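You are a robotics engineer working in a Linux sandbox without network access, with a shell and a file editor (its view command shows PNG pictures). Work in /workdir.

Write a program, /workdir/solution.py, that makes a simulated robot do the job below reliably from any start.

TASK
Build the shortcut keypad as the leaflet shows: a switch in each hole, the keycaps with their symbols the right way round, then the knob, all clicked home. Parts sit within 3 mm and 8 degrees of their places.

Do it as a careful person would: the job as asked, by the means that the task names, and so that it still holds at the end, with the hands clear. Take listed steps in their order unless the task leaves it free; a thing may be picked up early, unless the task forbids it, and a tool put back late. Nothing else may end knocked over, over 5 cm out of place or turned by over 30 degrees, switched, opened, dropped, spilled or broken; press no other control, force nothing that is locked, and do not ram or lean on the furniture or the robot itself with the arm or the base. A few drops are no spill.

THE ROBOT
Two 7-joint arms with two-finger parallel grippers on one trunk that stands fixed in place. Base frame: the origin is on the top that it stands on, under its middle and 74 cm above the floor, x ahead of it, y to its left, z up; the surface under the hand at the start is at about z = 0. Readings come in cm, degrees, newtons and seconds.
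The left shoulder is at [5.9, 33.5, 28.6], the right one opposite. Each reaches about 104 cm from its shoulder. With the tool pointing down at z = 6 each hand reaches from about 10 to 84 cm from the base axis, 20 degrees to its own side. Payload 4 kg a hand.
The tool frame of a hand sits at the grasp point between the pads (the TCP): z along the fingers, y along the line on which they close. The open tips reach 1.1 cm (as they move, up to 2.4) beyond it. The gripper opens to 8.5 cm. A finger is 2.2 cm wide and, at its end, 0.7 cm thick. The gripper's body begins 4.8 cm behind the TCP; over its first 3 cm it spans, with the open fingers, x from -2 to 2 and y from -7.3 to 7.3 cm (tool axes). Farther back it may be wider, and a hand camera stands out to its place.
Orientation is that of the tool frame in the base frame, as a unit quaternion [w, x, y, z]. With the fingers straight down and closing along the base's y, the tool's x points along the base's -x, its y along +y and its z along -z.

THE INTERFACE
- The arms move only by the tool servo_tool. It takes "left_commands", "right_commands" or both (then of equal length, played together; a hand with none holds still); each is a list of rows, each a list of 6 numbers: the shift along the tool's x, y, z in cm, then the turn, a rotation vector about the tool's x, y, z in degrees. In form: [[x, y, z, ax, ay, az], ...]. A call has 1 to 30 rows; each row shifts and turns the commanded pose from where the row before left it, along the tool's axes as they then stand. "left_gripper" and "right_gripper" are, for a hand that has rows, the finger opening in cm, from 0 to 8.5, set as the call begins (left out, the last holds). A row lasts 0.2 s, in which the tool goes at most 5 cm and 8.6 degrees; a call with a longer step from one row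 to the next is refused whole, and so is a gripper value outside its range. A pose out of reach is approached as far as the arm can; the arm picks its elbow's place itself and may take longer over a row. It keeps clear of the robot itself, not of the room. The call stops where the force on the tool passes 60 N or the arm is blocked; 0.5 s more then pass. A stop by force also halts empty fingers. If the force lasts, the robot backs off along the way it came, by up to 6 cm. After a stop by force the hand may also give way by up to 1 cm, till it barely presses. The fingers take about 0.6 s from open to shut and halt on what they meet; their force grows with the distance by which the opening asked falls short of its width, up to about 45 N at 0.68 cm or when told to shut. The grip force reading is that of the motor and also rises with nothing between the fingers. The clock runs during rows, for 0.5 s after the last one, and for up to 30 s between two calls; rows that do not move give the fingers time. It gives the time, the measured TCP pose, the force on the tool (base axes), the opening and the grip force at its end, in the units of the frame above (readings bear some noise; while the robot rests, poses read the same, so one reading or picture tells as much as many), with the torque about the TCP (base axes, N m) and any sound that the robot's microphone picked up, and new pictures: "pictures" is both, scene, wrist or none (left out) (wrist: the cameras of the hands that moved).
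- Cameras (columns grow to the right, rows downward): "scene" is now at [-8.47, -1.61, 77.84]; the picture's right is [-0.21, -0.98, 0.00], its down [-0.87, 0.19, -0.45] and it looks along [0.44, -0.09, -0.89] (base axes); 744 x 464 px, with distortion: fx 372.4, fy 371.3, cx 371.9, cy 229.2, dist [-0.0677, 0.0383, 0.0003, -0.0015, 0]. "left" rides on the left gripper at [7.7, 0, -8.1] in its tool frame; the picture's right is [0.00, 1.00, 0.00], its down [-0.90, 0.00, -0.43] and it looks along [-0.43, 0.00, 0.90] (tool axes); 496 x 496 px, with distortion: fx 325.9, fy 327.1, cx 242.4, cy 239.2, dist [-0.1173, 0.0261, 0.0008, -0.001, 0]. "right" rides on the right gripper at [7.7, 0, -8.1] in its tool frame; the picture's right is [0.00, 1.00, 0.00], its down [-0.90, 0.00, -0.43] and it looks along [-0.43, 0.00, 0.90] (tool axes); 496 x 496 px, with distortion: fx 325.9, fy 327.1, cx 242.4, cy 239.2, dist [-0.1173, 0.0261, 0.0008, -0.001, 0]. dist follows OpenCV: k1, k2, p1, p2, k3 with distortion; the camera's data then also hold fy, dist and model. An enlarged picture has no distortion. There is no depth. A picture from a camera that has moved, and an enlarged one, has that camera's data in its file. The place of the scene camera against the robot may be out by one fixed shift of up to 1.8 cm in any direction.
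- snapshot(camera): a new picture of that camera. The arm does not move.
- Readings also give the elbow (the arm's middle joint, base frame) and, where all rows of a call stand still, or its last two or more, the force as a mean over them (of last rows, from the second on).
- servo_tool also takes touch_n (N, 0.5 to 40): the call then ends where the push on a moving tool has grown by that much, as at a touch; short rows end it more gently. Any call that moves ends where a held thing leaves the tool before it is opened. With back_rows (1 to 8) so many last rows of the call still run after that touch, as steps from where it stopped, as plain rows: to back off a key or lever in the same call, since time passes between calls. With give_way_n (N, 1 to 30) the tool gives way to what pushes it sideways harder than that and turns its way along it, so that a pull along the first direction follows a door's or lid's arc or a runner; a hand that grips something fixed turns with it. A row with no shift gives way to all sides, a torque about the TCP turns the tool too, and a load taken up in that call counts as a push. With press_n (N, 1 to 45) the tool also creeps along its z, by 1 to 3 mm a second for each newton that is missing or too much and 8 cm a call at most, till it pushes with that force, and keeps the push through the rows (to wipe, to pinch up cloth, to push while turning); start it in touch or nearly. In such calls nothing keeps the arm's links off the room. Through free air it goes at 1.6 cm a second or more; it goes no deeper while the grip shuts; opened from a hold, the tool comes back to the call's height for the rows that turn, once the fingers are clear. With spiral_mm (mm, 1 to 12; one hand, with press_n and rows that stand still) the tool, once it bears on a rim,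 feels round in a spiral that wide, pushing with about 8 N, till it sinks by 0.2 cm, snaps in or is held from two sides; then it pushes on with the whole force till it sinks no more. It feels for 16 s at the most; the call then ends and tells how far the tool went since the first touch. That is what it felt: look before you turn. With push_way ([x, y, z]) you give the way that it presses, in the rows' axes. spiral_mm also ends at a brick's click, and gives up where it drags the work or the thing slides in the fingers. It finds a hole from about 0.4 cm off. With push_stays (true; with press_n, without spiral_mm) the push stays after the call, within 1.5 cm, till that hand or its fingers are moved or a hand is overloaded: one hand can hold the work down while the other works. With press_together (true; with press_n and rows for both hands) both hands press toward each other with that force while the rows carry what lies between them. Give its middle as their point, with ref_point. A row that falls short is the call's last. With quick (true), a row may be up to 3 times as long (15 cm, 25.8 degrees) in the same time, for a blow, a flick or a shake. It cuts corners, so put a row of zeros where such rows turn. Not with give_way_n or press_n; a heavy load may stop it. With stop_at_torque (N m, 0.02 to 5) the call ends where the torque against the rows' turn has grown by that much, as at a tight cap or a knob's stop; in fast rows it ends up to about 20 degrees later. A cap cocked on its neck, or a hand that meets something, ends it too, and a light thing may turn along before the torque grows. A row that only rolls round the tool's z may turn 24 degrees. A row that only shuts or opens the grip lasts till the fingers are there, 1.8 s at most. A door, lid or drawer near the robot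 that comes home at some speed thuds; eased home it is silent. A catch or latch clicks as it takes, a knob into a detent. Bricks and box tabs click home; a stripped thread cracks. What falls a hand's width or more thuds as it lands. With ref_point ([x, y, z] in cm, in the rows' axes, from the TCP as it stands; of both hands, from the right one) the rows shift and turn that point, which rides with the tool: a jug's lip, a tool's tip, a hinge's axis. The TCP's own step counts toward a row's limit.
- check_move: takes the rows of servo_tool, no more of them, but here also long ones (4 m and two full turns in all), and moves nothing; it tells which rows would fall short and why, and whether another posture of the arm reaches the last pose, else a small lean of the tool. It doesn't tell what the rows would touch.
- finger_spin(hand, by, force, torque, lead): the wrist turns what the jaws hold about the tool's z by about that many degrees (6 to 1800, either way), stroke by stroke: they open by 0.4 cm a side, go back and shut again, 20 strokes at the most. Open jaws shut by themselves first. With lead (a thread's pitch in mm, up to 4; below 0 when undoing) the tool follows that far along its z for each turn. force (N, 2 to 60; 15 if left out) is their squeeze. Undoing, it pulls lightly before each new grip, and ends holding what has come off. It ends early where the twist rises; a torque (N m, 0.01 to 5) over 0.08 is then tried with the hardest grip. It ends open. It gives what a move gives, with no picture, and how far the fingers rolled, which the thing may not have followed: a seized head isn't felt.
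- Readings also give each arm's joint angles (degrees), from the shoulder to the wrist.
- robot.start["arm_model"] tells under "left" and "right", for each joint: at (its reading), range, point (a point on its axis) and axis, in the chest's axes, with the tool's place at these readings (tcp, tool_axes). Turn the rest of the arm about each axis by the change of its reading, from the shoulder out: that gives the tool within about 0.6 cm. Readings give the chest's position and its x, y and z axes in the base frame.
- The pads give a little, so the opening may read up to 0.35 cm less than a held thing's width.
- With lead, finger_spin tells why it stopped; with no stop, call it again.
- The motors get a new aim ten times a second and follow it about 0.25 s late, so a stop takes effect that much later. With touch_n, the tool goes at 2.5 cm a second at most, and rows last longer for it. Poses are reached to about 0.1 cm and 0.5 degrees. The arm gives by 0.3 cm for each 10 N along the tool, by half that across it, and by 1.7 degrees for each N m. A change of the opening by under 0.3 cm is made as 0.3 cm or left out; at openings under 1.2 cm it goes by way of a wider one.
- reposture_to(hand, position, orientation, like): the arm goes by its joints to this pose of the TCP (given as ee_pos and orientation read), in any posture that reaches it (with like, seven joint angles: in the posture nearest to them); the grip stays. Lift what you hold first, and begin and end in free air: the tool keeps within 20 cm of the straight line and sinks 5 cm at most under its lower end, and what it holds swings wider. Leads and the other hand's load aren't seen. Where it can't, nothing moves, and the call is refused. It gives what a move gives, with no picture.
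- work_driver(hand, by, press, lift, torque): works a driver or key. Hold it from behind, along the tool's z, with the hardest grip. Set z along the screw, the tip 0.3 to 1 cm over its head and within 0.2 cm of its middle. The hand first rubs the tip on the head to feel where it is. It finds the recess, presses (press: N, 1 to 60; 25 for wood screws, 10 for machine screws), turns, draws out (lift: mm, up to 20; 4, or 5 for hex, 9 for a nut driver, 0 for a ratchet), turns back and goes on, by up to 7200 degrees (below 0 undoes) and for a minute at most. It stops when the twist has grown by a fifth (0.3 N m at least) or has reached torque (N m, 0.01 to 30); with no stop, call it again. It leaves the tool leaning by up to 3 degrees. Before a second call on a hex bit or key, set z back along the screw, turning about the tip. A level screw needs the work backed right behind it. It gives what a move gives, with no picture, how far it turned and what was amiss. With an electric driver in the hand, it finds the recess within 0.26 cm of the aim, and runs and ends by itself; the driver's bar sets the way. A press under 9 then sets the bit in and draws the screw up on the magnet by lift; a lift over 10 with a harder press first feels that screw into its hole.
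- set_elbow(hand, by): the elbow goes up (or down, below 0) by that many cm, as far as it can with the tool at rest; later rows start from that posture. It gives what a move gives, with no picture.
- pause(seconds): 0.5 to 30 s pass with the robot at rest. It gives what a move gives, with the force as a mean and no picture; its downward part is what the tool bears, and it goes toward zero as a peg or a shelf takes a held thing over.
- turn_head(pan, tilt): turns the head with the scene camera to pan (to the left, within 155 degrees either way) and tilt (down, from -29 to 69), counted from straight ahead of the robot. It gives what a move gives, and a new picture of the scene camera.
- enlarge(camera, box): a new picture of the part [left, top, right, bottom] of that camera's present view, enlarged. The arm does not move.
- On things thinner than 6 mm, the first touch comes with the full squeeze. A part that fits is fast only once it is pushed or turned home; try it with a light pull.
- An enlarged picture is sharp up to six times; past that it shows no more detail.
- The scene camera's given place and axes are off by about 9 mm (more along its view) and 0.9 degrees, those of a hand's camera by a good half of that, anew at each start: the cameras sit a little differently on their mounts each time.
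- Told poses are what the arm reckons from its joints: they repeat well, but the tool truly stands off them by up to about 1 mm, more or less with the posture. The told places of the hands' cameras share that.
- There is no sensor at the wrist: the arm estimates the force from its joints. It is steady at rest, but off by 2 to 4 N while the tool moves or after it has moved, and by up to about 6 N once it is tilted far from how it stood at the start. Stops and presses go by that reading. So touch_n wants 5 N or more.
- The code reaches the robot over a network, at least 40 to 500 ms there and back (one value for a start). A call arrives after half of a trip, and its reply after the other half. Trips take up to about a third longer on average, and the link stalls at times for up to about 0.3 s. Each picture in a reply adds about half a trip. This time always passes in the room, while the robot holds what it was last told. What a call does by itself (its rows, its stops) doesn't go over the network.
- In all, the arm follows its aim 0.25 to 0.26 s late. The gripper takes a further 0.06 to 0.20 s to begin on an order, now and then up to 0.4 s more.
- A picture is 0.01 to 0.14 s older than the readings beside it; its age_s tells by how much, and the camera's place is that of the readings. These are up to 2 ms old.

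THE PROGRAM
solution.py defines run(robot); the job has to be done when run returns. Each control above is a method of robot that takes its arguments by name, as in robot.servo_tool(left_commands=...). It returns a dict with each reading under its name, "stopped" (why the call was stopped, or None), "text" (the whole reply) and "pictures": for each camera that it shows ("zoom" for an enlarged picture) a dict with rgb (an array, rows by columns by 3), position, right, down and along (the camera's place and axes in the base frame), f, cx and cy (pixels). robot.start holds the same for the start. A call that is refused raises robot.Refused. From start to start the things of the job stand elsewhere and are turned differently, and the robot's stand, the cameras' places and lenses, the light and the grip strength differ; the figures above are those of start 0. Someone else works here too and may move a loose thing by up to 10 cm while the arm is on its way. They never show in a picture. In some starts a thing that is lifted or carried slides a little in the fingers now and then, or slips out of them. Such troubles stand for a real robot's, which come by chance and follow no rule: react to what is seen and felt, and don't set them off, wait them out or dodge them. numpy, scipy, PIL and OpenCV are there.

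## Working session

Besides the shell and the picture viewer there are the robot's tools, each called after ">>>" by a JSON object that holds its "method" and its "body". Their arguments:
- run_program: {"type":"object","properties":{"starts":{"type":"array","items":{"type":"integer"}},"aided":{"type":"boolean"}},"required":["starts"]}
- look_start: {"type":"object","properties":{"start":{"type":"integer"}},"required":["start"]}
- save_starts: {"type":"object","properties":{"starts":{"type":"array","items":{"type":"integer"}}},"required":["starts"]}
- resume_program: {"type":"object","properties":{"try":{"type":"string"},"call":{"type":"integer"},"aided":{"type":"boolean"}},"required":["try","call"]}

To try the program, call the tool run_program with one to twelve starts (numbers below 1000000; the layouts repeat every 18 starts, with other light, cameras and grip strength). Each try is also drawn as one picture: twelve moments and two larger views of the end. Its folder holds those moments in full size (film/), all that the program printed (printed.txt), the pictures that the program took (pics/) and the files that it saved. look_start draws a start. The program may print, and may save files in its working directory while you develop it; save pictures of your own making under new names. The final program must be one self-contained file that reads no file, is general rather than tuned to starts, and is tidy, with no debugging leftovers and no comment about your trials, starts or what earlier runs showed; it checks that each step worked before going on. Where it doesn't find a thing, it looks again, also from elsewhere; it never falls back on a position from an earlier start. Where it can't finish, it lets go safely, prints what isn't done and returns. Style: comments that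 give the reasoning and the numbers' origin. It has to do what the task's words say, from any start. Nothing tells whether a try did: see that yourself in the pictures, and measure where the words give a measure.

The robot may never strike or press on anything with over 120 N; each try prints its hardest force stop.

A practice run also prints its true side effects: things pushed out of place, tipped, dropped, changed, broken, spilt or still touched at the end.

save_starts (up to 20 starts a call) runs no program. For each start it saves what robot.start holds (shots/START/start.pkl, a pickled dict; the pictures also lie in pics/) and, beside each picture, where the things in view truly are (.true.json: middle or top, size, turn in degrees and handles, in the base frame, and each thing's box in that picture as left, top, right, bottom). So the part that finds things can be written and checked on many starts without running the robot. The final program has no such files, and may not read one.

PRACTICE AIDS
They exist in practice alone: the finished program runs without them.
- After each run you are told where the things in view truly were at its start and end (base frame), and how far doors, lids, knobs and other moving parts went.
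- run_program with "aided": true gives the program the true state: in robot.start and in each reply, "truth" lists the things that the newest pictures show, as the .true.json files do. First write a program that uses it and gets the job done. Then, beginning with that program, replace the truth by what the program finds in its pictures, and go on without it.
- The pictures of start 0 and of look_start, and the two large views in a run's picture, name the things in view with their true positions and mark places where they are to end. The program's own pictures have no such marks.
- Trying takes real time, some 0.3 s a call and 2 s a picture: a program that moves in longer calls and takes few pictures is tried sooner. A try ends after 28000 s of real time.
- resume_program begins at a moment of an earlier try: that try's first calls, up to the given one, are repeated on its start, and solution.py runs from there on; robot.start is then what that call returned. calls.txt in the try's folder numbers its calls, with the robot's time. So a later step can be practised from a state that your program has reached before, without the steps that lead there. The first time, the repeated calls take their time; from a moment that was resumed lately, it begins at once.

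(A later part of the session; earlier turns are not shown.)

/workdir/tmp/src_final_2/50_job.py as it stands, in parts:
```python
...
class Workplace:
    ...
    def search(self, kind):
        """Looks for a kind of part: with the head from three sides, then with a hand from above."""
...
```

```bash
cd /workdir && grep -n "#dbg" src/*.py | cut -c1-220 && sed -n 1,140p runs/037_start54917/log.txt | cut -c1-200
```

```text
src/30_vision.py:261:    note("  keypad fit", pose, round(support, 2), round(overall, 2))  #dbg
src/30_vision.py:302:    note("find_keypad", sorted([round(s, 2) for s, _ in found])[::-1][:4], pose)  #dbg
src/30_vision.py:348:    note("calibrate", camera.name, len(sightings), change.round(3), "rms px", round(float(np.sqrt((all_misses(change)[9:] ** 2).sum() / len(sightings)) / 10), 2), camera.tint.round(2), round(camera.z
src/30_vision.py:389:    note("leaflet", best.x.round(1), [round(-float(r.fun), 2) for r in results])  #dbg
src/30_vision.py:487:    result.dbg = (round(part.score, 2), round(support, 2), np.round(scores, 2).tolist())  #dbg
src/30_vision.py:548:    find_blots.dbg = top, bare, heat  #dbg
src/30_vision.py:581:        if options: note("   blot", point[:2].round(1), [(o.kind.name[:6], round(tilt_of(o.pose)), round(o.score, 2), o.dbg) for o in sorted(options, key=lambda o: -o.score)[:2]], level=3)  #dbg
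src/30_vision.py:616:            note("   stray?", point.round(1), round(height, 1), [(o.middle.round(1).tolist(), round(tilt_of(o.pose)), round(o.score, 2), o.dbg) for o in sorted(found, key=lambda o: -o.score)[:1]], le
src/40_arm.py:136:            note("check refused", len(poses))  #dbg
src/40_arm.py:138:        if "fall short" in text: note("   check", self.name, np.round(way).astype(int)[:, :5].tolist(), text[28:170].replace("\n", " "), level=2)  #dbg
src/40_arm.py:151:        if reply.get("heard"): note("   heard", reply.get("heard"))  #dbg
src/40_arm.py:152:        if reply["stopped"] and "touch_n" not in options: note("   STOP", reply["stopped"], self.pose)  #dbg
src/40_arm.py:167:            if len(rows) < 30: note("   move missed by", miss.round(2), self.reading("force"))  #dbg
src/40_arm.py:186:                if abs(elbow[1]) > 48: note("   wide elbow", elbow, round(float(sunk), 1))  #dbg
src/40_arm.py:189:                    note("   elbow", round(float(sunk), 1), round(float(self.elbow_for(self.pose)[2] - self.reading("elbow")[2]), 1), (self.here() - station).round(2), level=2)  #dbg
src/40_arm.py:209:        note("   swung", self.pose, self.reading("joint angles"), self.reading("elbow"))  #dbg
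src/40_arm.py:227:            note("   settle", (self.pose - pose)[:3, 3].round(2), turn_between(pose, self.pose).round(1), level=2)  #dbg
src/40_arm.py:248:            note("   sink", force, round(float(self.pose[2, 3]), 2), self.reading("force"), str(stopped)[:70], level=2)  #dbg
src/50_job.py:91:        note("  travel", arm.name, pose, None if way is None else len(way), arm.reading("joint angles"), level=2)  #dbg
src/50_job.py:120:            note("FLIPPED", arm.name, arm.reading("joint angles"))  #dbg
src/50_job.py:137:            note("TROUBLE bearings again")  #dbg
src/50_job.py:163:            note("unmoved?", first, again)  #dbg
src/50_job.py:235:        note("keypad", self.keypad)  #dbg
src/50_job.py:273:        note("survey", [(p.kind.name[:3], p.middle[:2].round().astype(int).tolist(), round(p.score, 2), round(tilt_of(p.pose))) for p in self.loose if p.kind])  #dbg
src/50_job.py:292:            note("  keypad found", pose)  #dbg
src/60_build.py:213:                    note("plan", arm.name, plan.part.kind.name, plan.part.pose, "grip", plan.grip, "to", plan.release, "home" if plan.home else "pinch %.2f" % plan.pinch if plan.pinch else "aside", ro
src/60_build.py:217:            note("  no plan by", planner.__name__, len(plans), len(barred))  #dbg
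src/60_build.py:245:        note("  seen", [(p.kind.name[:3], p.middle[:2].round(1).tolist(), round(p.score, 2)) for p in found if p.kind], [p.dbg for p in parts])  #dbg
src/60_build.py:264:        note("  gripped", arm.pose, arm.gap, arm.reading("grip_force"), arm.reading("force"))  #dbg
src/60_build.py:280:        note("  bench", round(float(bench - expected), 2))  #dbg
src/60_build.py:322:        note("  held", (inverse(arm.pose) @ pose)[:3, 3].round(3), angles_of(frame(pitch=180) @ inverse(arm.pose) @ pose).round(1), "moved", (inverse(arm.pose) @ pose - held)[:3, 3].round(2), round(su
src/60_build.py:325:            note("  held, wide", (inverse(arm.pose) @ pose)[:3, 3].round(3), angles_of(frame(pitch=180) @ inverse(arm.pose) @ pose).round(1), round(support, 2))  #dbg
src/60_build.py:406:            note("  hover", (arm.pose - home)[:3, 3].round(2), turn_between(home, arm.pose).round(1))  #dbg
src/60_build.py:408:            note("  touch", (arm.pose - home)[:3, 3].round(2), turn_between(home, arm.pose).round(1), arm.reading("force"))  #dbg
src/60_build.py:411:                note("  felt", (arm.pose - home)[:3, 3].round(2), arm.clicked, arm.gap)  #dbg
src/60_build.py:431:                note("  pressed", force, arm.clicked, (arm.pose - top)[:3, 3].round(2), arm.reading("force"), arm.gap)  #dbg
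src/60_build.py:453:        note("  home?", kind.name, ((inverse(self.keypad) @ part.pose)[:3, 3] - (*place, kind.seat)).round(2), round(yaw_of(inverse(self.keypad) @ part.pose), 1), part.dbg)  #dbg
src/60_build.py:474:                note("  swept", (inverse(self.keypad) @ arm.pose)[:3, 3].round(2), arm.reading("force"))  #dbg
src/60_build.py:491:                note("STRAY", stray.pose, round(stray.score, 2))  #dbg
src/60_build.py:540:                note("TROUBLE", _tb.format_exc().strip().splitlines()[-1])  #dbg
src/60_build.py:548:            note("=== step", len(self.fitted), kind.name)  #dbg
   19  find_keypad [0.87, 0.87, 0.86, 0.86] (47.75 -3.77 4.14 | -6.2 -0.0 0.0)
   22  leaflet [59.4 17.7  2.2] [0.8, 0.8, 0.36, 0.43, 0.33, 0.28, 0.33, 0.32]
   27~   travel left (47.75 -3.77 18.60 | 138.2 180.0 0.0) 3 [-10.4, 11.9, 5.7, 79.6, -1.5, 88.4, 16.1]
   34  find_keypad [0.95, 0.85, 0.57, 0.56] (46.57 -4.43 1.33 | -5.8 -0.0 -0.1)
   35~   travel left (45.00 43.00 38.00 | 180.0 180.0 0.0) 3 [33.9, 39.7, -13.7, 72.9, 9.5, 68.1, -6.1]
   41  find_keypad [0.87, 0.87, 0.86, 0.86] (47.72 -3.74 1.60 | -6.1 -0.0 0.0)
   41  unmoved? (47.75 -3.77 1.60 | -6.2 -0.0 0.0) (47.72 -3.74 1.60 | -6.1 -0.0 0.0)
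   42~   travel left (46.57 -4.43 18.60 | 136.8 180.0 0.0) 1 [-10.1, 12.0, 5.4, 79.4, -0.7, 88.7, 15.5]
   47  find_keypad [0.95, 0.86, 0.57, 0.57] (46.58 -4.45 1.32 | -5.8 0.1 0.1)
   48~   travel left (46.58 -4.45 7.10 | 136.8 180.0 0.0) 1 [34.8, 39.4, -14.1, 73.6, 9.7, 67.8, -6.3]
   52~    sink 6 3.99 [0.0, -0.2, 2.0] stopped in row 19 (left hand): the force on the tool changed by as muc
   54~   travel left (45.12 -3.09 7.60 | 136.8 180.0 0.0) 1 [35.8, 47.1, -12.3, 81.1, 11.4, 53.0, -8.1]
   57  find_keypad [0.93, 0.87, 0.46, 0.43] (46.61 -4.38 1.21 | -5.7 0.3 -0.1)
   58~   travel left (44.98 -5.65 7.60 | -143.2 180.0 0.0) 1 [35.3, 45.0, -12.4, 85.7, 11.4, 50.6, -8.5]
   63  find_keypad [0.94, 0.84, 0.4, 0.33] (45.86 -4.03 1.18 | -5.8 -0.3 -0.5)
   64~   travel left (42.86 0.76 16.60 | 176.8 180.0 0.0) 1 [49.9, 45.7, 9.1, 82.4, -8.2, 52.5, -75.5]
   68  find_keypad [0.95, 0.85, 0.65, 0.61] (46.31 -4.09 1.27 | -5.7 -0.2 -0.9)
   68~   travel left (41.49 -4.05 16.60 | 96.8 180.0 0.0) 1 [40.4, 32.2, -1.2, 89.8, 0.9, 58.2, -38.7]
   74  find_keypad [0.92, 0.83, 0.55, 0.52] (46.58 -4.80 1.19 | -5.8 0.2 -0.1)
   74~   travel left (47.67 -2.78 7.60 | 56.8 180.0 0.0) 1 [33.3, 37.0, -21.6, 84.0, 14.6, 62.0, 25.1]
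   78  find_keypad [0.77, 0.67, 0.54, 0.54] (46.24 -5.19 1.35 | -5.8 -0.5 -0.7)
   78  calibrate left 5 [ 0.727  0.405 -0.25   0.105 -0.461  0.055 -0.527 -0.254 -0.277] rms px 0.25 [1.07 1.   0.93] 0.05 1.0 [224. 212. 209. 249. 203.]
   78  keypad (46.03 -4.65 1.60 | -6.1 -0.0 0.0)
   79~   travel left (45.00 43.00 38.00 | 180.0 180.0 0.0) 3 [24.9, 49.8, -28.9, 81.2, 26.4, 56.0, 63.1]
   85~   travel right (46.03 -4.65 18.60 | -144.6 180.0 0.0) 1 [-36.4, 14.3, -29.2, 78.4, 6.7, 89.1, 7.8]
   89  find_keypad [0.96, 0.87, 0.54, 0.52] (46.09 -4.41 2.21 | -6.1 -0.2 -0.2)
   90~   travel right (46.09 -4.41 7.10 | -144.4 180.0 0.0) 1 [12.5, 36.2, -37.6, 87.4, 23.5, 64.5, -19.4]
   95~    sink 6 4.05 [0.8, 1.0, 1.7] stopped in row 18 (right hand): the force on the tool changed by as mu
   96~   travel right (44.47 -5.57 7.60 | -144.4 180.0 0.0) 1 [15.7, 44.9, -32.3, 94.2, 29.7, 49.7, -24.6]
   99  find_keypad [0.95, 0.86, 0.52, 0.51] (46.07 -4.39 2.09 | -6.2 -0.1 -0.2)
   99~   travel right (46.96 -6.21 7.60 | -64.4 180.0 0.0) 1 [15.0, 42.9, -32.4, 98.3, 29.6, 47.6, -25.3]
  104~    elbow 5.7 1.0 [ 0.02 -0.02  0.05 -0.04 -0.16 -0.04]
  106  find_keypad [0.75, 0.64, 0.63, 0.59] (45.69 -4.37 1.93 | -6.7 -2.4 1.6)
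  106~   travel right (40.26 -7.04 16.60 | -104.4 180.0 0.0) 1 [17.1, 42.8, -25.7, 94.9, 23.5, 47.8, 62.8]
  110  find_keypad [0.93, 0.81, 0.62, 0.61] (45.93 -4.42 2.09 | -6.1 -0.1 -0.1)
  111~   travel right (44.71 -9.32 16.60 | 175.6 180.0 0.0) 1 [22.8, 26.8, -19.6, 101.5, 10.3, 53.3, 29.1]
  116  find_keypad [0.95, 0.87, 0.57, 0.52] (46.19 -4.45 2.08 | -6.2 -0.0 0.1)
  117~   travel right (44.66 -3.01 7.60 | 135.6 180.0 0.0) 1 [32.4, 27.8, 1.5, 97.2, -0.8, 55.0, -35.1]
  121  find_keypad [0.94, 0.88, 0.46, 0.45] (46.24 -4.54 2.07 | -6.1 0.1 0.1)
  121  calibrate right 5 [ 0.15  -0.11   0.494 -0.12  -0.001 -0.064 -0.038 -0.173  0.057] rms px 0.25 [1.07 0.99 0.94] 0.11 1.0 [181. 179. 199. 192. 182.]
  121  keypad (46.04 -4.57 1.60 | -6.1 -0.0 0.0)
  122~   travel right (45.00 -43.00 38.00 | 180.0 180.0 0.0) 1 [44.8, 39.7, 11.1, 96.1, -9.7, 45.1, -73.6]
  126  find_keypad [0.87, 0.87, 0.86, 0.86] (47.72 -3.74 1.60 | -6.1 -0.0 0.0)
  126  unmoved? (47.75 -3.77 1.60 | -6.2 -0.0 0.0) (47.72 -3.74 1.60 | -6.1 -0.0 0.0)
  127  calibrate scene 1 [ 0.166 -0.524 -1.829 -0.046  0.322 -1.161  0.     0.    -0.   ] rms px 0.25 [1.14 0.98 0.88] 2.542 1.0 [231.]
  130  leaflet [58.1 17.3  1.8] [0.79, 0.79, 0.79, 0.43, 0.34, 0.34, 0.32, 0.32]
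  155  survey [('kno', [55, 7], 0.98, 0), ('red', [72, 3], 0.95, 0), ('gre', [73, -14], 0.94, 0), ('pur', [67, -3], 0.92, 0), ('blu', [58, -3], 0.92, 0), ('tea', [57, 12], 0.91, 0), ('yel', [74, -5], 
  155  === step 0 switch
  155  plan left switch (44.80 9.67 -0.00 | 3.7 -0.0 -0.0) grip (44.80 9.67 2.92 | -176.3 180.0 0.0) to (41.44 -2.38 4.02 | 173.9 180.0 0.0) home 5 barred 0
  156~   travel left (44.80 9.67 8.92 | -176.3 180.0 0.0) 2 [-15.6, 12.3, -1.2, 79.0, 0.2, 88.9, 14.0]
  161    seen [('bla', [51.0, 6.5], 0.88), ('swi', [44.7, 9.6], 0.83)] [(0.69, 0.87, [0.93])]
  161  plan left switch (44.73 9.58 -0.00 | 4.6 0.0 -0.0) grip (44.73 9.58 2.92 | -175.4 180.0 0.0) to (41.44 -2.38 4.02 | 173.9 180.0 0.0) home 5 barred 0
  162~   travel left (44.73 9.58 7.32 | -175.4 180.0 0.0) 1 [25.0, 35.2, -8.8, 102.8, 7.7, 42.4, -41.6]
  162~    settle [ 0.12 -0.01  4.42] [ 0.  -0.3  0. ]
  165~    sink 7 2.34 [0.2, -0.1, 1.4] stopped in row 20 (left hand): the force on the tool changed by as muc
  165    bench 0.02
  167    gripped (44.73 9.55 2.92 | -175.4 179.8 -0.0) 1.44 17.0 [0.6, -0.2, -1.1]
  169~   travel left (41.44 -2.38 7.32 | 173.9 180.0 0.0) 1 [24.6, 37.1, -9.3, 103.0, 8.3, 40.7, -43.0]
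  172    held [-0.064  0.009  2.982] [179.8   0.7   0.4] moved [-0.08  0.04  0.08] 0.8 1.44
  175    keypad fit (46.04 -4.66 1.63 | -6.1 0.0 0.0) 1.0 0.7
  178  TROUBLE <run_path>.Trouble: the part has slipped out of the left hand
  183    keypad fit (46.05 -4.66 1.63 | -6.1 -0.0 -0.0) 1.0 0.75
  183    home? switch [-0.14 -0.03  0.1 ] 1.4 (1.0, 0.32, [-0.14])
  185~    stray? [40.9 -2.5  1.6] 2.4 [([41.7, -2.7, 2.3], 155, 0.7, (0.59, 0.9, [0.59]))]
  186~    stray? [50.9 -6.9  1.6] 2.4 []
  187~    stray? [51.3 -3.5  1.6] 2.4 []
  187  STRAY (41.78 -2.39 3.01 | -172.7 169.9 22.8) 0.7
  195  plan left switch (41.78 -2.39 3.01 | -172.7 169.9 22.8) grip (41.69 -2.59 4.05 | 180.0 180.0 0.0) to (34.05 1.53 2.53 | 173.9 180.0 0.0) pinch 1.70 1025 barred 0
  196~   travel left (41.69 -2.59 8.45 | 180.0 180.0 0.0) 1 [37.9, 37.9, -11.1, 91.5, 9.1, 51.1, -46.2]
  197~    settle [0.02 0.03 4.43] [-0.  0. -0.]
  198~    sink 7 6.02 [-0.4, 0.6, 2.2] None
  198~    settle [-0.01 -0.03  1.97] [0.  0.  0.1]
  201~    sink 6 4.08 [-0.3, 0.9, 0.2] None
  204    gripped (41.69 -2.59 4.07 | -180.0 -180.0 0.0) 1.59 18.6 [0.0, 1.0, 0.0]
  205~   travel left (34.05 1.53 6.93 | 173.9 180.0 0.0) 1 [39.4, 40.8, -8.7, 91.9, 7.7, 47.8, -51.1]
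  210~    sink 7 2.91 [1.1, 0.2, 1.1] stopped in row 17 (left hand): the force on the tool changed by as muc
  213~   travel left (33.98 1.43 9.00 | 174.0 180.0 0.0) 1 [41.0, 32.5, -10.0, 108.6, 8.5, 39.4, -50.1]
  218  plan left switch (26.16 -5.43 -0.00 | 77.7 0.0 0.0) grip (26.16 -5.43 2.92 | 167.7 180.0 0.0) to (41.46 -2.46 4.05 | 173.9 -180.0 0.0) home 3 barred 0
  218~   travel left (26.16 -5.43 8.92 | 167.7 180.0 0.0) 1 [41.4, 32.5, -10.0, 108.7, 8.5, 39.3, -50.4]
  222    seen [('swi', [23.1, -9.8], 0.87), ('swi', [26.1, -5.6], 0.84), ('swi', [31.2, -3.2], 0.77)] [(0.71, 0.89, [0.93])]
  223  plan left switch (26.09 -5.59 -0.00 | 77.9 0.0 0.0) grip (26.09 -5.59 2.92 | 167.9 180.0 0.0) to (41.46 -2.46 4.05 | 173.9 -180.0 0.0) home 3 barred 0
  223~   travel left (26.09 -5.59 7.32 | 167.9 180.0 0.0) 1 [54.4, 34.0, -11.2, 105.6, 9.1, 41.7, -58.2]
  223~    settle [-0.03  0.02  4.35] [0.  0.1 0.2]
  226~    sink 7 2.35 [-1.0, 0.0, 1.4] stopped in row 21 (left hand): the force on the tool changed by as muc
  226    bench 0.02
  229    gripped (26.11 -5.57 2.92 | 167.7 -179.8 0.1) 1.44 17.3 [-0.2, -0.5, -0.1]
  230~   travel left (41.46 -2.46 7.35 | 173.9 -180.0 0.0) 1 [55.4, 35.5, -10.1, 106.9, 9.5, 38.3, -58.7]
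  234    held [-0.113 -0.003  3.022] [-90.4  -0.8   0.3] moved [-0.08 -0.02  0.13] 0.78 1.44
  236    keypad fit (46.06 -4.72 1.62 | -5.8 -0.0 -0.0) 1.0 0.7
  239~    sink 10 4.81 [-0.6, -0.3, 0.8] None
  239~    settle [ 0.01 -0.02  0.67] [-0.2 -0.2 -0.1]
  239    hover [ 0.01 -0.02  0.67] [-0.2 -0.2 -0.1]
  242~    sink 7 4.48 [-0.9, 0.8, 0.4] stopped in row 8 (left hand): the force on the tool changed by as much
  242    touch [ 0.02 -0.05  0.34] [-0.2 -0.2 -0.1] [-0.9, 0.8, 0.4]
  248     heard snap
  248     STOP stopped in row 3 (left hand): it sank and bears again, or is held from two sides; the commanded pose is now the measured one (41.49 -2.40 4.03 | 174.6 179.8 0.9)
  248    felt [-0.06  0.12 -0.11] True 1.44
  251    keypad fit (46.06 -4.67 1.62 | -6.2 0.0 -0.0) 1.0 0.66
  251    home? switch [ 0.05 -0.    0.1 ] 0.3 (1.0, 0.88, [0.94])
  255~    sink 10 5.47 [0.7, -1.1, -1.3] None
  259~    sink 22 4.97 [1.7, 0.0, 1.7] stopped in row 19 (left hand): the force on the tool changed by as muc
  259    pressed 22 False [ 0.02 -0.04 -0.02] [1.7, 0.0, 1.7] 0.0
  265~    sink 32 4.97 [-0.8, -1.0, 3.8] stopped in row 18 (left hand): the force on the tool changed by as muc
  265    pressed 32 False [-0.02 -0.01 -0.02] [-0.8, -1.0, 3.8] 0.0
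  271~    sink 40 4.96 [-2.7, -0.7, 4.1] stopped in row 22 (left hand): the force on the tool changed by as muc
  271    pressed 40 False [-0.05 -0.03 -0.03] [-2.7, -0.7, 4.1] 0.0
  274    keypad fit (46.05 -4.67 1.61 | -6.1 -0.0 -0.0) 0.98 0.67
  274  === step 1 switch
  275  plan left switch (31.22 -3.18 -0.00 | 19.6 -0.0 -0.0) grip (31.22 -3.18 2.92 | -160.4 180.0 0.0) to (43.84 -2.72 4.03 | 173.9 -180.0 0.0) home 13 barred 0
  275~   travel left (31.22 -3.18 8.92 | -160.4 180.0 0.0) 1 [39.9, 41.1, -7.9, 92.7, 7.2, 46.9, -45.4]
  278    seen [('swi', [31.2, -3.2], 0.83)] [(0.64, 0.89, [0.95])]
  279  plan left switch (31.23 -3.16 0.00 | 20.1 0.0 0.0) grip (31.23 -3.16 2.92 | -159.9 180.0 0.0) to (43.84 -2.72 4.03 | 173.9 -180.0 0.0) home 13 barred 0
  279~   travel left (31.23 -3.16 7.32 | -159.9 180.0 0.0) 1 [54.8, 33.9, -0.5, 104.7, 0.8, 41.6, -75.4]
  280~    settle [-0.07  0.01  4.43] [-0.2 -0.  -0. ]
  283~    sink 7 2.35 [-0.4, 0.3, 2.1] stopped in row 21 (left hand): the force on the tool changed by as muc
  283    bench 0.02
  286    gripped (31.22 -3.19 2.92 | -159.9 180.0 0.2) 1.44 19.7 [0.3, 0.9, 0.2]
  287~   travel left (43.84 -2.72 7.33 | 173.9 -180.0 0.0) 1 [54.8, 35.4, -0.2, 105.9, 0.1, 38.5, -75.1]
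  292    held [-0.068  0.011  3.019] [179.6   0.1   0.5] moved [-0.09  0.04  0.13] 0.82 1.44
  294    keypad fit (46.03 -4.65 1.62 | -6.1 -0.0 -0.0) 1.0 0.71
  298~    sink 10 4.85 [1.1, -0.9, 0.2] None
  298~    settle [-0.03 -0.03  0.71] [0.1 0.1 0.2]
  299~    settle [-0.03 -0.04  0.73] [-0.1  0.2  0.1]
  300~    settle [-0.03 -0.04  0.73] [-0.1  0.2  0.1]
  301~    settle [0.06 0.03 0.71] [-0.1  0.2  0.1]
  302~    settle [-0.04 -0.04  0.71] [-0.1  0.2  0.1]
  304    hover [-0.04 -0.04  0.71] [-0.1  0.2  0.1]
  307~    sink 7 4.18 [-0.8, 0.2, 1.6] stopped in row 10 (left hand): the force on the tool changed by as muc
  307    touch [-0.01 -0.03  0.04] [-0.1  0.1  0.1] [-0.8, 0.2, 1.6]
  311    keypad fit (46.06 -4.65 1.61 | -6.2 -0.0 -0.0) 1.0 0.73
  311    home? switch [0.01 0.   0.1 ] -0.3 (1.0, 0.76, [0.94])
  314~    sink 10 5.58 [0.3, -0.3, 1.7] None
  319     heard snap
  319~    sink 22 4.97 [-1.8, 0.6, 2.1] stopped in row 20 (left hand): the force on the tool changed by as muc
  319    pressed 22 True [ 0.05 -0.11 -0.01] [-1.8, 0.6, 2.1] 0.0
  320  === step 2 switch
  320  plan left switch (46.82 -15.75 0.00 | 61.4 -0.0 0.0) grip (46.82 -15.75 2.92 | 151.4 180.0 0.0) to (46.25 -2.96 4.03 | 173.8 -180.0 0.0) home 11 barred 0
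  320~   travel left (46.82 -15.75 8.92 | 151.4 180.0 0.0) 1 [39.0, 42.7, -7.0, 88.7, 6.5, 49.0, -42.5]
  323    seen [('swi', [46.8, -15.9], 0.78)] [(0.61, 0.79, [0.93])]
  324  plan left switch (46.81 -15.86 0.00 | 62.0 0.0 0.0) grip (46.81 -15.86 2.92 | 152.0 180.0 0.0) to (46.25 -2.96 4.03 | 173.8 -180.0 0.0) home 11 barred 0
```

```bash
cd /workdir && cat > dev/heldstats.py <<'EOF'
import glob,re,sys,numpy as np
ray=np.array([-7.7,0,10.6]); ray/=np.linalg.norm(ray); perp=np.array([ray[2],0,-ray[0]])
rows=[]
for f in sorted(glob.glob('runs/0*/log.txt')):
    if int(f.split('/')[1][:3])<int(sys.argv[1]): continue
    L=open(f).read().splitlines(); arm=kind=None; cur=None
    for l in L:
        m=re.search(r' plan (left|right) (\w+)',l)
        if m: arm,kind=m.groups()
        m=re.search(r'held \[(.*?)\] \[(.*?)\] moved \[(.*?)\] ([\d.]+)',l)
        if m:
            mv=np.array(m.group(3).split(),float); cur=dict(run=f.split('/')[1],arm=arm,kind='switch' if kind=='switch' else 'knob' if kind=='knob' else 'cap',mv=mv,sup=float(m.group(4)),touch=None,felt=None); rows.append(cur)
        m=re.search(r'touch \[(.*?)\]',l)
        if m and cur and cur['touch'] is None: cur['touch']=np.array(m.group(1).split(),float)
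        m=re.search(r'felt \[(.*?)\]',l)
        if m and cur: cur['felt']=np.array(m.group(1).split(),float)
print(len(rows))
from collections import defaultdict
G=defaultdict(list)
for r in rows: G[r['run'],r['arm'],r['kind']].append(r)
for k,g in G.items():
    if len(g)<3 or k[2]!=sys.argv[2]: continue
    a=np.array([r['mv']@ray for r in g]); p=np.array([r['mv']@perp for r in g]); y=np.array([r['mv'][1] for r in g])
    t=[r['touch'][2] for r in g if r['touch'] is not None]
    print(*k,len(g),'along %.2f±%.2f perp %.2f±%.2f y %.2f sup %.2f touchz %.2f'%(np.median(a),1.48*np.median(abs(a-np.median(a))),np.median(p),1.48*np.median(abs(p-np.median(p))),np.median(y),np.median([r['sup'] for r in g]),np.median(t) if t else 9),'spirals',sum(r['felt'] is not None for r in g))
print('big ones')
for r in rows:
    if abs(r['mv']@perp)>0.12 or abs(r['mv']@ray)>0.22: print(r['run'],r['arm'],r['kind'],r['mv'],'along %.2f perp %.2f'%(r['mv']@ray,r['mv']@perp),r['sup'],r['touch'],r['felt'])
EOF
python dev/heldstats.py 20 switch | cut -c1-170
```

```text
595
020_start13 right switch 9 along 0.07±0.01 perp -0.02±0.03 y 0.01 sup 0.92 touchz 0.08 spirals 1
020_start14 right switch 8 along 0.09±0.03 perp 0.01±0.02 y 0.00 sup 0.85 touchz 0.07 spirals 0
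020_start15 right switch 8 along 0.09±0.02 perp -0.01±0.01 y 0.04 sup 0.84 touchz 0.07 spirals 1
020_start16 right switch 9 along 0.05±0.02 perp -0.01±0.03 y 0.00 sup 0.93 touchz 0.12 spirals 1
020_start17 left switch 8 along 0.03±0.02 perp -0.00±0.02 y -0.03 sup 0.96 touchz 0.14 spirals 0
020_start29 left switch 6 along 0.02±0.03 perp -0.02±0.02 y 0.03 sup 0.94 touchz 0.12 spirals 1
020_start29 right switch 3 along 0.03±0.04 perp 0.01±0.00 y 0.07 sup 0.89 touchz 0.13 spirals 0
021_start18 left switch 5 along 0.08±0.01 perp -0.00±0.01 y 0.03 sup 0.88 touchz 0.09 spirals 0
021_start18 right switch 4 along 0.05±0.02 perp -0.01±0.02 y -0.03 sup 0.93 touchz 0.13 spirals 0
021_start22 left switch 9 along 0.01±0.00 perp -0.05±0.03 y 0.01 sup 0.91 touchz 0.11 spirals 0
021_start23 left switch 9 along 0.04±0.02 perp -0.02±0.02 y 0.03 sup 0.88 touchz 0.12 spirals 0
021_start25 right switch 8 along -0.00±0.01 perp -0.00±0.02 y -0.01 sup 0.95 touchz 0.13 spirals 0
021_start26 left switch 6 along 0.05±0.01 perp -0.01±0.02 y 0.01 sup 0.91 touchz 0.13 spirals 1
021_start26 right switch 3 along 0.02±0.01 perp -0.01±0.03 y 0.07 sup 0.95 touchz 0.11 spirals 0
024_start11 left switch 6 along 0.00±0.03 perp -0.01±0.02 y -0.00 sup 0.97 touchz 0.14 spirals 0
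024_start11 right switch 3 along 0.02±0.04 perp 0.01±0.01 y -0.04 sup 0.94 touchz 0.11 spirals 0
024_start15 right switch 8 along 0.08±0.02 perp 0.00±0.02 y 0.01 sup 0.85 touchz 0.07 spirals 0
024_start2 right switch 7 along 0.10±0.02 perp 0.01±0.02 y 0.00 sup 0.84 touchz 0.36 spirals 5
024_start9 left switch 6 along 0.02±0.02 perp -0.02±0.01 y 0.02 sup 0.88 touchz 0.14 spirals 0
025_start10 right switch 8 along 0.05±0.03 perp 0.00±0.02 y 0.04 sup 0.87 touchz 0.10 spirals 1
025_start15 right switch 8 along 0.10±0.01 perp 0.02±0.01 y 0.01 sup 0.85 touchz 0.06 spirals 1
026_start20 left switch 9 along 0.07±0.02 perp -0.01±0.02 y 0.03 sup 0.94 touchz 0.11 spirals 1
026_start21 left switch 8 along 0.04±0.01 perp -0.01±0.02 y 0.01 sup 0.81 touchz 0.09 spirals 0
026_start24 right switch 9 along 0.02±0.02 perp -0.01±0.01 y 0.03 sup 0.96 touchz 0.14 spirals 0
026_start27 left switch 7 along 0.03±0.02 perp 0.00±0.02 y 0.02 sup 0.96 touchz 0.13 spirals 0
026_start28 right switch 8 along 0.01±0.02 perp -0.00±0.02 y 0.01 sup 0.86 touchz 0.11 spirals 0
026_start30 right switch 9 along 0.08±0.04 perp -0.00±0.03 y 0.02 sup 0.88 touchz 0.07 spirals 0
026_start37 right switch 7 along 0.03±0.01 perp 0.01±0.02 y 0.02 sup 0.93 touchz 0.12 spirals 0
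026_start47 left switch 9 along 0.07±0.01 perp 0.02±0.02 y 0.01 sup 0.89 touchz 0.08 spirals 0
027_start14 right switch 7 along 0.08±0.02 perp 0.00±0.01 y -0.02 sup 0.85 touchz 0.07 spirals 0
027_start4 left switch 9 along 0.06±0.02 perp -0.02±0.02 y 0.02 sup 0.90 touchz 0.12 spirals 1
028_start11 left switch 5 along 0.03±0.01 perp -0.00±0.01 y 0.00 sup 0.97 touchz 0.15 spirals 0
028_start11 right switch 4 along 0.03±0.01 perp 0.02±0.01 y -0.04 sup 0.93 touchz 0.14 spirals 0
028_start2 right switch 8 along 0.07±0.01 perp -0.01±0.02 y 0.02 sup 0.83 touchz 0.07 spirals 0
028_start8 left switch 9 along 0.05±0.02 perp -0.01±0.03 y -0.01 sup 0.89 touchz 0.11 spirals 0
028_start9 left switch 7 along 0.03±0.01 perp 0.01±0.02 y -0.03 sup 0.90 touchz 0.12 spirals 0
030_start11 left switch 4 along 0.03±0.01 perp -0.02±0.02 y -0.01 sup 0.98 touchz 0.13 spirals 0
030_start5 left switch 4 along 0.05±0.01 perp 0.00±0.01 y 0.01 sup 0.94 touchz 0.13 spirals 0
037_start54917 left switch 9 along 0.13±0.03 perp 0.00±0.03 y 0.04 sup 0.81 touchz 0.33 spirals 5
big ones
020_start29 left switch [-0.02  0.09  0.24] along 0.21 perp 0.12 0.98 [-0.04 -0.02  0.12] None
026_start27 left switch [-0.03 -0.02  0.29] along 0.25 perp 0.15 0.97 [-0.01 -0.    0.13] None
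026_start28 right knob [-0.09  0.02 -0.1 ] along -0.03 perp -0.13 0.9 [-0.    0.04  0.14] None
026_start30 right switch [-0.08  0.01  0.3 ] along 0.29 perp 0.11 0.82 [-0.03  0.08  0.06] None
026_start47 left switch [-0.01 -0.07  0.36] along 0.30 perp 0.20 0.85 [-0.05 -0.01  0.09] None
```

```bash
cd /workdir && python dev/heldstats.py 20 cap | cut -c1-150 | head -40; python - <<'EOF'
import glob,re,numpy as np
ray=np.array([-7.7,0,10.6]); ray/=np.linalg.norm(ray); perp=np.array([ray[2],0,-ray[0]])
K=[];B=[]
for f in sorted(glob.glob('/workdir/runs/0*/log.txt')):
    n=int(f.split('/')[3][:3])
    if n<10: continue
    kind=None
    for l in open(f):
        m=re.search(r' plan (left|right) (\w+)',l)
        if m: kind=m.group(2)
        m=re.search(r'held \[(.*?)\] \[(.*?)\] moved \[(.*?)\] ([\d.]+)',l)
        if m:
            mv=np.array(m.group(3).split(),float)
            if kind=='knob' and n>=20: K.append([mv@ray,mv@perp])
            if abs(mv@perp)>0.11 and float(m.group(4))>0.7: print(f.split('/')[3],kind,mv,m.group(2),m.group(4))
K=np.array(K); print('knob',len(K),K.mean(0).round(3),K.std(0).round(3))
EOF
```

```text
595
020_start13 right cap 8 along 0.02±0.03 perp -0.01±0.02 y 0.01 sup 0.95 touchz 0.18 spirals 1
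020_start14 right cap 8 along -0.01±0.03 perp 0.01±0.01 y 0.03 sup 0.93 touchz 0.15 spirals 0
020_start15 right cap 7 along 0.01±0.03 perp 0.02±0.02 y 0.01 sup 0.88 touchz 0.18 spirals 0
020_start16 right cap 8 along 0.02±0.01 perp -0.01±0.02 y 0.03 sup 0.92 touchz 0.17 spirals 0
020_start17 right cap 9 along 0.02±0.02 perp 0.01±0.01 y 0.02 sup 0.94 touchz 0.18 spirals 0
020_start29 left cap 9 along 0.02±0.02 perp -0.00±0.02 y 0.04 sup 0.92 touchz 0.14 spirals 1
021_start18 left cap 8 along 0.02±0.03 perp 0.02±0.02 y -0.02 sup 0.89 touchz 0.15 spirals 0
021_start22 right cap 8 along -0.01±0.04 perp 0.00±0.03 y 0.00 sup 0.92 touchz 0.16 spirals 0
021_start23 right cap 9 along 0.02±0.02 perp 0.04±0.02 y 0.03 sup 0.92 touchz 0.12 spirals 0
021_start25 right cap 9 along -0.01±0.03 perp 0.03±0.01 y -0.04 sup 0.92 touchz 0.20 spirals 0
021_start26 left cap 8 along 0.01±0.01 perp -0.00±0.02 y -0.01 sup 0.90 touchz 0.15 spirals 0
024_start11 left cap 6 along -0.01±0.01 perp -0.01±0.02 y 0.01 sup 0.94 touchz 0.17 spirals 0
024_start15 left cap 6 along 0.01±0.04 perp -0.01±0.01 y 0.03 sup 0.94 touchz 0.17 spirals 0
024_start2 left cap 3 along 0.07±0.01 perp -0.01±0.01 y 0.07 sup 0.84 touchz 0.10 spirals 0
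024_start2 right cap 6 along 0.05±0.04 perp 0.01±0.02 y 0.00 sup 0.85 touchz 0.17 spirals 0
025_start10 right cap 5 along -0.02±0.01 perp 0.04±0.01 y 0.04 sup 0.94 touchz 0.20 spirals 0
025_start10 left cap 7 along 0.03±0.03 perp 0.01±0.01 y 0.01 sup 0.91 touchz 0.14 spirals 0
025_start15 left cap 4 along -0.02±0.02 perp -0.01±0.02 y 0.04 sup 0.94 touchz 0.14 spirals 0
025_start15 right cap 8 along 0.02±0.03 perp 0.02±0.01 y 0.01 sup 0.94 touchz 0.14 spirals 0
026_start20 left cap 3 along 0.02±0.02 perp -0.01±0.02 y 0.10 sup 0.95 touchz 0.18 spirals 0
026_start20 right cap 6 along -0.01±0.02 perp 0.01±0.01 y -0.01 sup 0.89 touchz 0.15 spirals 0
026_start21 right cap 9 along 0.02±0.04 perp 0.01±0.03 y 0.02 sup 0.93 touchz 0.16 spirals 0
026_start24 right cap 6 along -0.00±0.02 perp 0.01±0.02 y -0.01 sup 0.94 touchz 0.17 spirals 0
026_start24 left cap 3 along 0.01±0.00 perp -0.02±0.02 y 0.02 sup 0.86 touchz 0.20 spirals 0
026_start27 left cap 5 along -0.01±0.04 perp 0.02±0.01 y 0.03 sup 0.93 touchz 0.15 spirals 0
026_start27 right cap 4 along -0.00±0.06 perp 0.03±0.03 y 0.02 sup 0.93 touchz 0.21 spirals 0
026_start28 right cap 4 along 0.01±0.01 perp 0.05±0.00 y 0.00 sup 0.92 touchz 0.16 spirals 0
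026_start28 left cap 5 along 0.01±0.02 perp -0.01±0.01 y 0.04 sup 0.92 touchz 0.18 spirals 0
026_start30 right cap 7 along 0.07±0.02 perp -0.01±0.01 y 0.04 sup 0.91 touchz 0.13 spirals 0
026_start37 right cap 7 along 0.04±0.05 perp 0.02±0.01 y 0.01 sup 0.94 touchz 0.18 spirals 0
026_start47 left cap 9 along -0.02±0.05 perp 0.03±0.01 y 0.02 sup 0.94 touchz 0.15 spirals 0
027_start14 right cap 8 along -0.02±0.03 perp 0.01±0.01 y 0.03 sup 0.94 touchz 0.19 spirals 0
027_start4 right cap 8 along 0.00±0.03 perp 0.02±0.02 y 0.03 sup 0.93 touchz 0.17 spirals 0
028_start11 left cap 4 along 0.00±0.00 perp -0.01±0.03 y 0.00 sup 0.94 touchz 0.14 spirals 0
028_start2 right cap 8 along -0.01±0.05 perp 0.01±0.03 y 0.00 sup 0.85 touchz 0.17 spirals 0
028_start9 left cap 5 along -0.02±0.03 perp 0.01±0.02 y -0.08 sup 0.95 touchz 0.18 spirals 0
037_start54917 right cap 8 along 0.03±0.01 perp 0.02±0.01 y 0.00 sup 0.85 touchz 0.16 spirals 0
big ones
020_start29 left switch [-0.02  0.09  0.24] along 0.21 perp 0.12 0.98 [-0.04 -0.02  0.12] None
014_start2 orange [ 0.2  -0.15 -0.  ] -89.8  -0.   -1.3 0.82
016_start1 switch [-0.14  0.07 -0.03] -90.3   0.5   0.3 0.95
016_start4 switch [-0.03  0.08  0.24] 179.9   0.1   0.9 0.89
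016_start6 switch [-0.2   0.06 -0.05] -89.9   0.7   0.3 0.87
016_start6 switch [-0.15  0.02 -0.02] -89.9  -0.   -0.1 0.87
016_start6 green [-0.14  0.09 -0.07] -179.7    0.9   -0.1 0.9
016_start6 white [ 0.06 -0.02  0.11] -0.3  0.6  0.4 0.84
017_start1 switch [-0.16  0.14 -0.03] -90.3   0.2  -0.1 0.93
018_start10 switch [0.22 0.19 0.08] -89.4  -0.2   0.5 0.84
018_start10 switch [-0.27  0.12 -0.01] 179.4   0.2   0.2 0.94
018_start10 red [0.28 0.19 0.01] -89.5  -0.5   0.5 0.93
018_start10 green [0.1  0.18 0.06]  0.4 -0.7 -0.1 0.94
018_start10 blue [-0.25  0.12 -0.01] 179.8  -0.7  -0.1 0.9
018_start11 switch [0.27 0.11 0.  ] 179.9  -0.3   0.1 0.97
018_start11 switch [0.28 0.17 0.01] -89.8  -0.3  -0.1 0.98
018_start11 switch [0.29 0.17 0.03] -89.8  -0.3  -0.  0.99
018_start11 switch [0.24 0.17 0.01] -88.8   0.1  -0.3 0.99
018_start11 switch [0.23 0.11 0.05] -179.8   -0.2   -0.1 0.99
018_start11 yellow [0.3  0.1  0.09]  0.2 -0.2  0.1 0.97
018_start11 black [0.24 0.19 0.02] -179.9    0.2    0.1 0.92
018_start11 blue [0.23 0.14 0.03] -179.8   -0.2    0.2 0.95
018_start11 white [ 0.29  0.09 -0.01]  0.  -0.2  0.1 0.94
018_start11 orange [ 0.24  0.1  -0.01] 179.9  -0.2   0.  0.95
018_start11 purple [0.26 0.14 0.02] -89.7  -0.    0.3 0.95
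018_start11 teal [ 0.23  0.12 -0.  ] -179.8    0.7    0.  0.95
018_start12 switch [ 0.19 -0.1  -0.07] -89.5   0.1   0.2 0.88
018_start12 switch [ 0.22 -0.01 -0.03] -89.6  -0.    0.1 0.91
018_start12 switch [ 0.18  0.02 -0.04] -90.2  -0.3   0.  0.88
018_start12 red [-0.25  0.15  0.03] 179.8  -0.4  -0.3 0.92
018_start12 green [ 0.24 -0.01 -0.11] -179.8   -0.2   -0.5 0.91
018_start12 yellow [ 0.19  0.13 -0.04] 179.9   0.1  -0.5 0.92
018_start12 blue [ 0.22  0.03 -0.05] 180.    0.3   0.  0.93
018_start12 teal [ 0.25  0.01 -0.03] -179.8    0.3   -0.3 0.92
018_start7 switch [ 0.15 -0.06  0.17] -179.4   -0.1   -0.2 0.91
018_start7 switch [ 0.14 -0.11  0.01] 180.    0.   -0.1 0.95
018_start7 switch [ 0.14 -0.06  0.03] 90.2 -0.2  0.  0.97
018_start7 switch [ 0.17 -0.08  0.07] -179.9   -0.1   -0.1 0.97
018_start7 switch [ 0.15 -0.13  0.04] -179.9   -0.1   -0.1 0.9
018_start7 switch [ 0.17 -0.1   0.02] 90.  -0.4 -0.2 0.96
018_start7 switch [ 0.18  0.04 -0.02] -90.   -0.    0.6 0.97
018_start7 red [ 0.13 -0.06  0.06] 180.    0.3  -0.  0.94
018_start7 yellow [ 0.14 -0.1   0.04] -179.9   -0.1   -0.4 0.97
018_start7 black [ 0.15 -0.1   0.07] 179.7  -1.1   0.3 0.82
018_start7 blue [0.21 0.13 0.03] 179.3   0.4   0.3 0.94
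018_start7 white [ 0.21  0.06 -0.03] -0.6  0.2  0.1 0.96
018_start7 orange [ 0.21  0.   -0.01] -90.4  -0.   -0.3 0.94
018_start7 purple [0.13 0.07 0.02] -0.9 -0.5 -0.4 0.93
018_start7 teal [ 0.21  0.1  -0.  ] -0.7  1.2  0.3 0.87
018_start7 knob [0.2  0.13 0.01] -91.9   0.1   0.3 0.91
018_start8 switch [0.15 0.07 0.06] -89.9  -0.1   0.1 0.89
018_start8 switch [0.13 0.13 0.05] -90.4  -0.1   0.2 0.87
018_start8 switch [0.17 0.13 0.02] -90.2  -0.2   0.2 0.89
018_start8 switch [0.17 0.19 0.03] -90.3  -0.2   0.4 0.86
018_start8 switch [ 0.16  0.14 -0.01] -90.2   0.1  -0.  0.88
018_start8 switch [ 0.15 -0.13  0.  ] 179.7  -0.1  -0.2 0.86
018_start8 switch [ 0.17 -0.1  -0.02] 90.  -0.2 -0.6 0.84
018_start8 yellow [ 0.16 -0.17  0.02] -179.9   -0.5   -0.5 0.87
018_start8 black [ 0.17 -0.07  0.01] -179.8   -0.3    0.1 0.77
018_start8 white [ 0.17  0.2  -0.03] 179.8   0.2   0.  0.9
018_start8 purple [0.21 0.2  0.  ] -90.5   0.1  -0.8 0.86
018_start9 switch [-0.19 -0.19  0.02] -90.2   0.2  -0.5 0.92
018_start9 switch [-0.18 -0.13 -0.01] -90.1   0.4  -0.  0.83
018_start9 switch [-0.16 -0.14 -0.02] -90.1   0.4   0.1 0.83
018_start9 switch [-0.16 -0.14  0.02] -90.2   0.3  -0.  0.86
018_start9 switch [-0.16 -0.22 -0.03] 179.4  -0.1  -0.4 0.89
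018_start9 switch [-0.18  0.18  0.01] -88.8   0.1  -0.2 0.81
018_start9 blue [-0.16 -0.11 -0.01] -180.     0.1    0.1 0.95
018_start9 teal [-0.11  0.04 -0.12] -179.6   -1.4    0.2 0.91
020_start29 switch [-0.02  0.09  0.24] 179.9  -0.3   0.1 0.98
026_start27 switch [-0.03 -0.02  0.29] -90.1   0.    0.1 0.97
026_start28 knob [-0.09  0.02 -0.1 ] -91.4   0.   -0.3 0.9
026_start30 switch [-0.08  0.01  0.3 ] -90.2  -1.6  -0.5 0.82
026_start47 switch [-0.01 -0.07  0.36] -90.3  -4.9  -1.6 0.85
028_start8 switch [-0.12 -0.08 -0.03]  0.4 -0.7 -0.  0.91
knob 26 [-0.003  0.005] [0.03  0.038]
```

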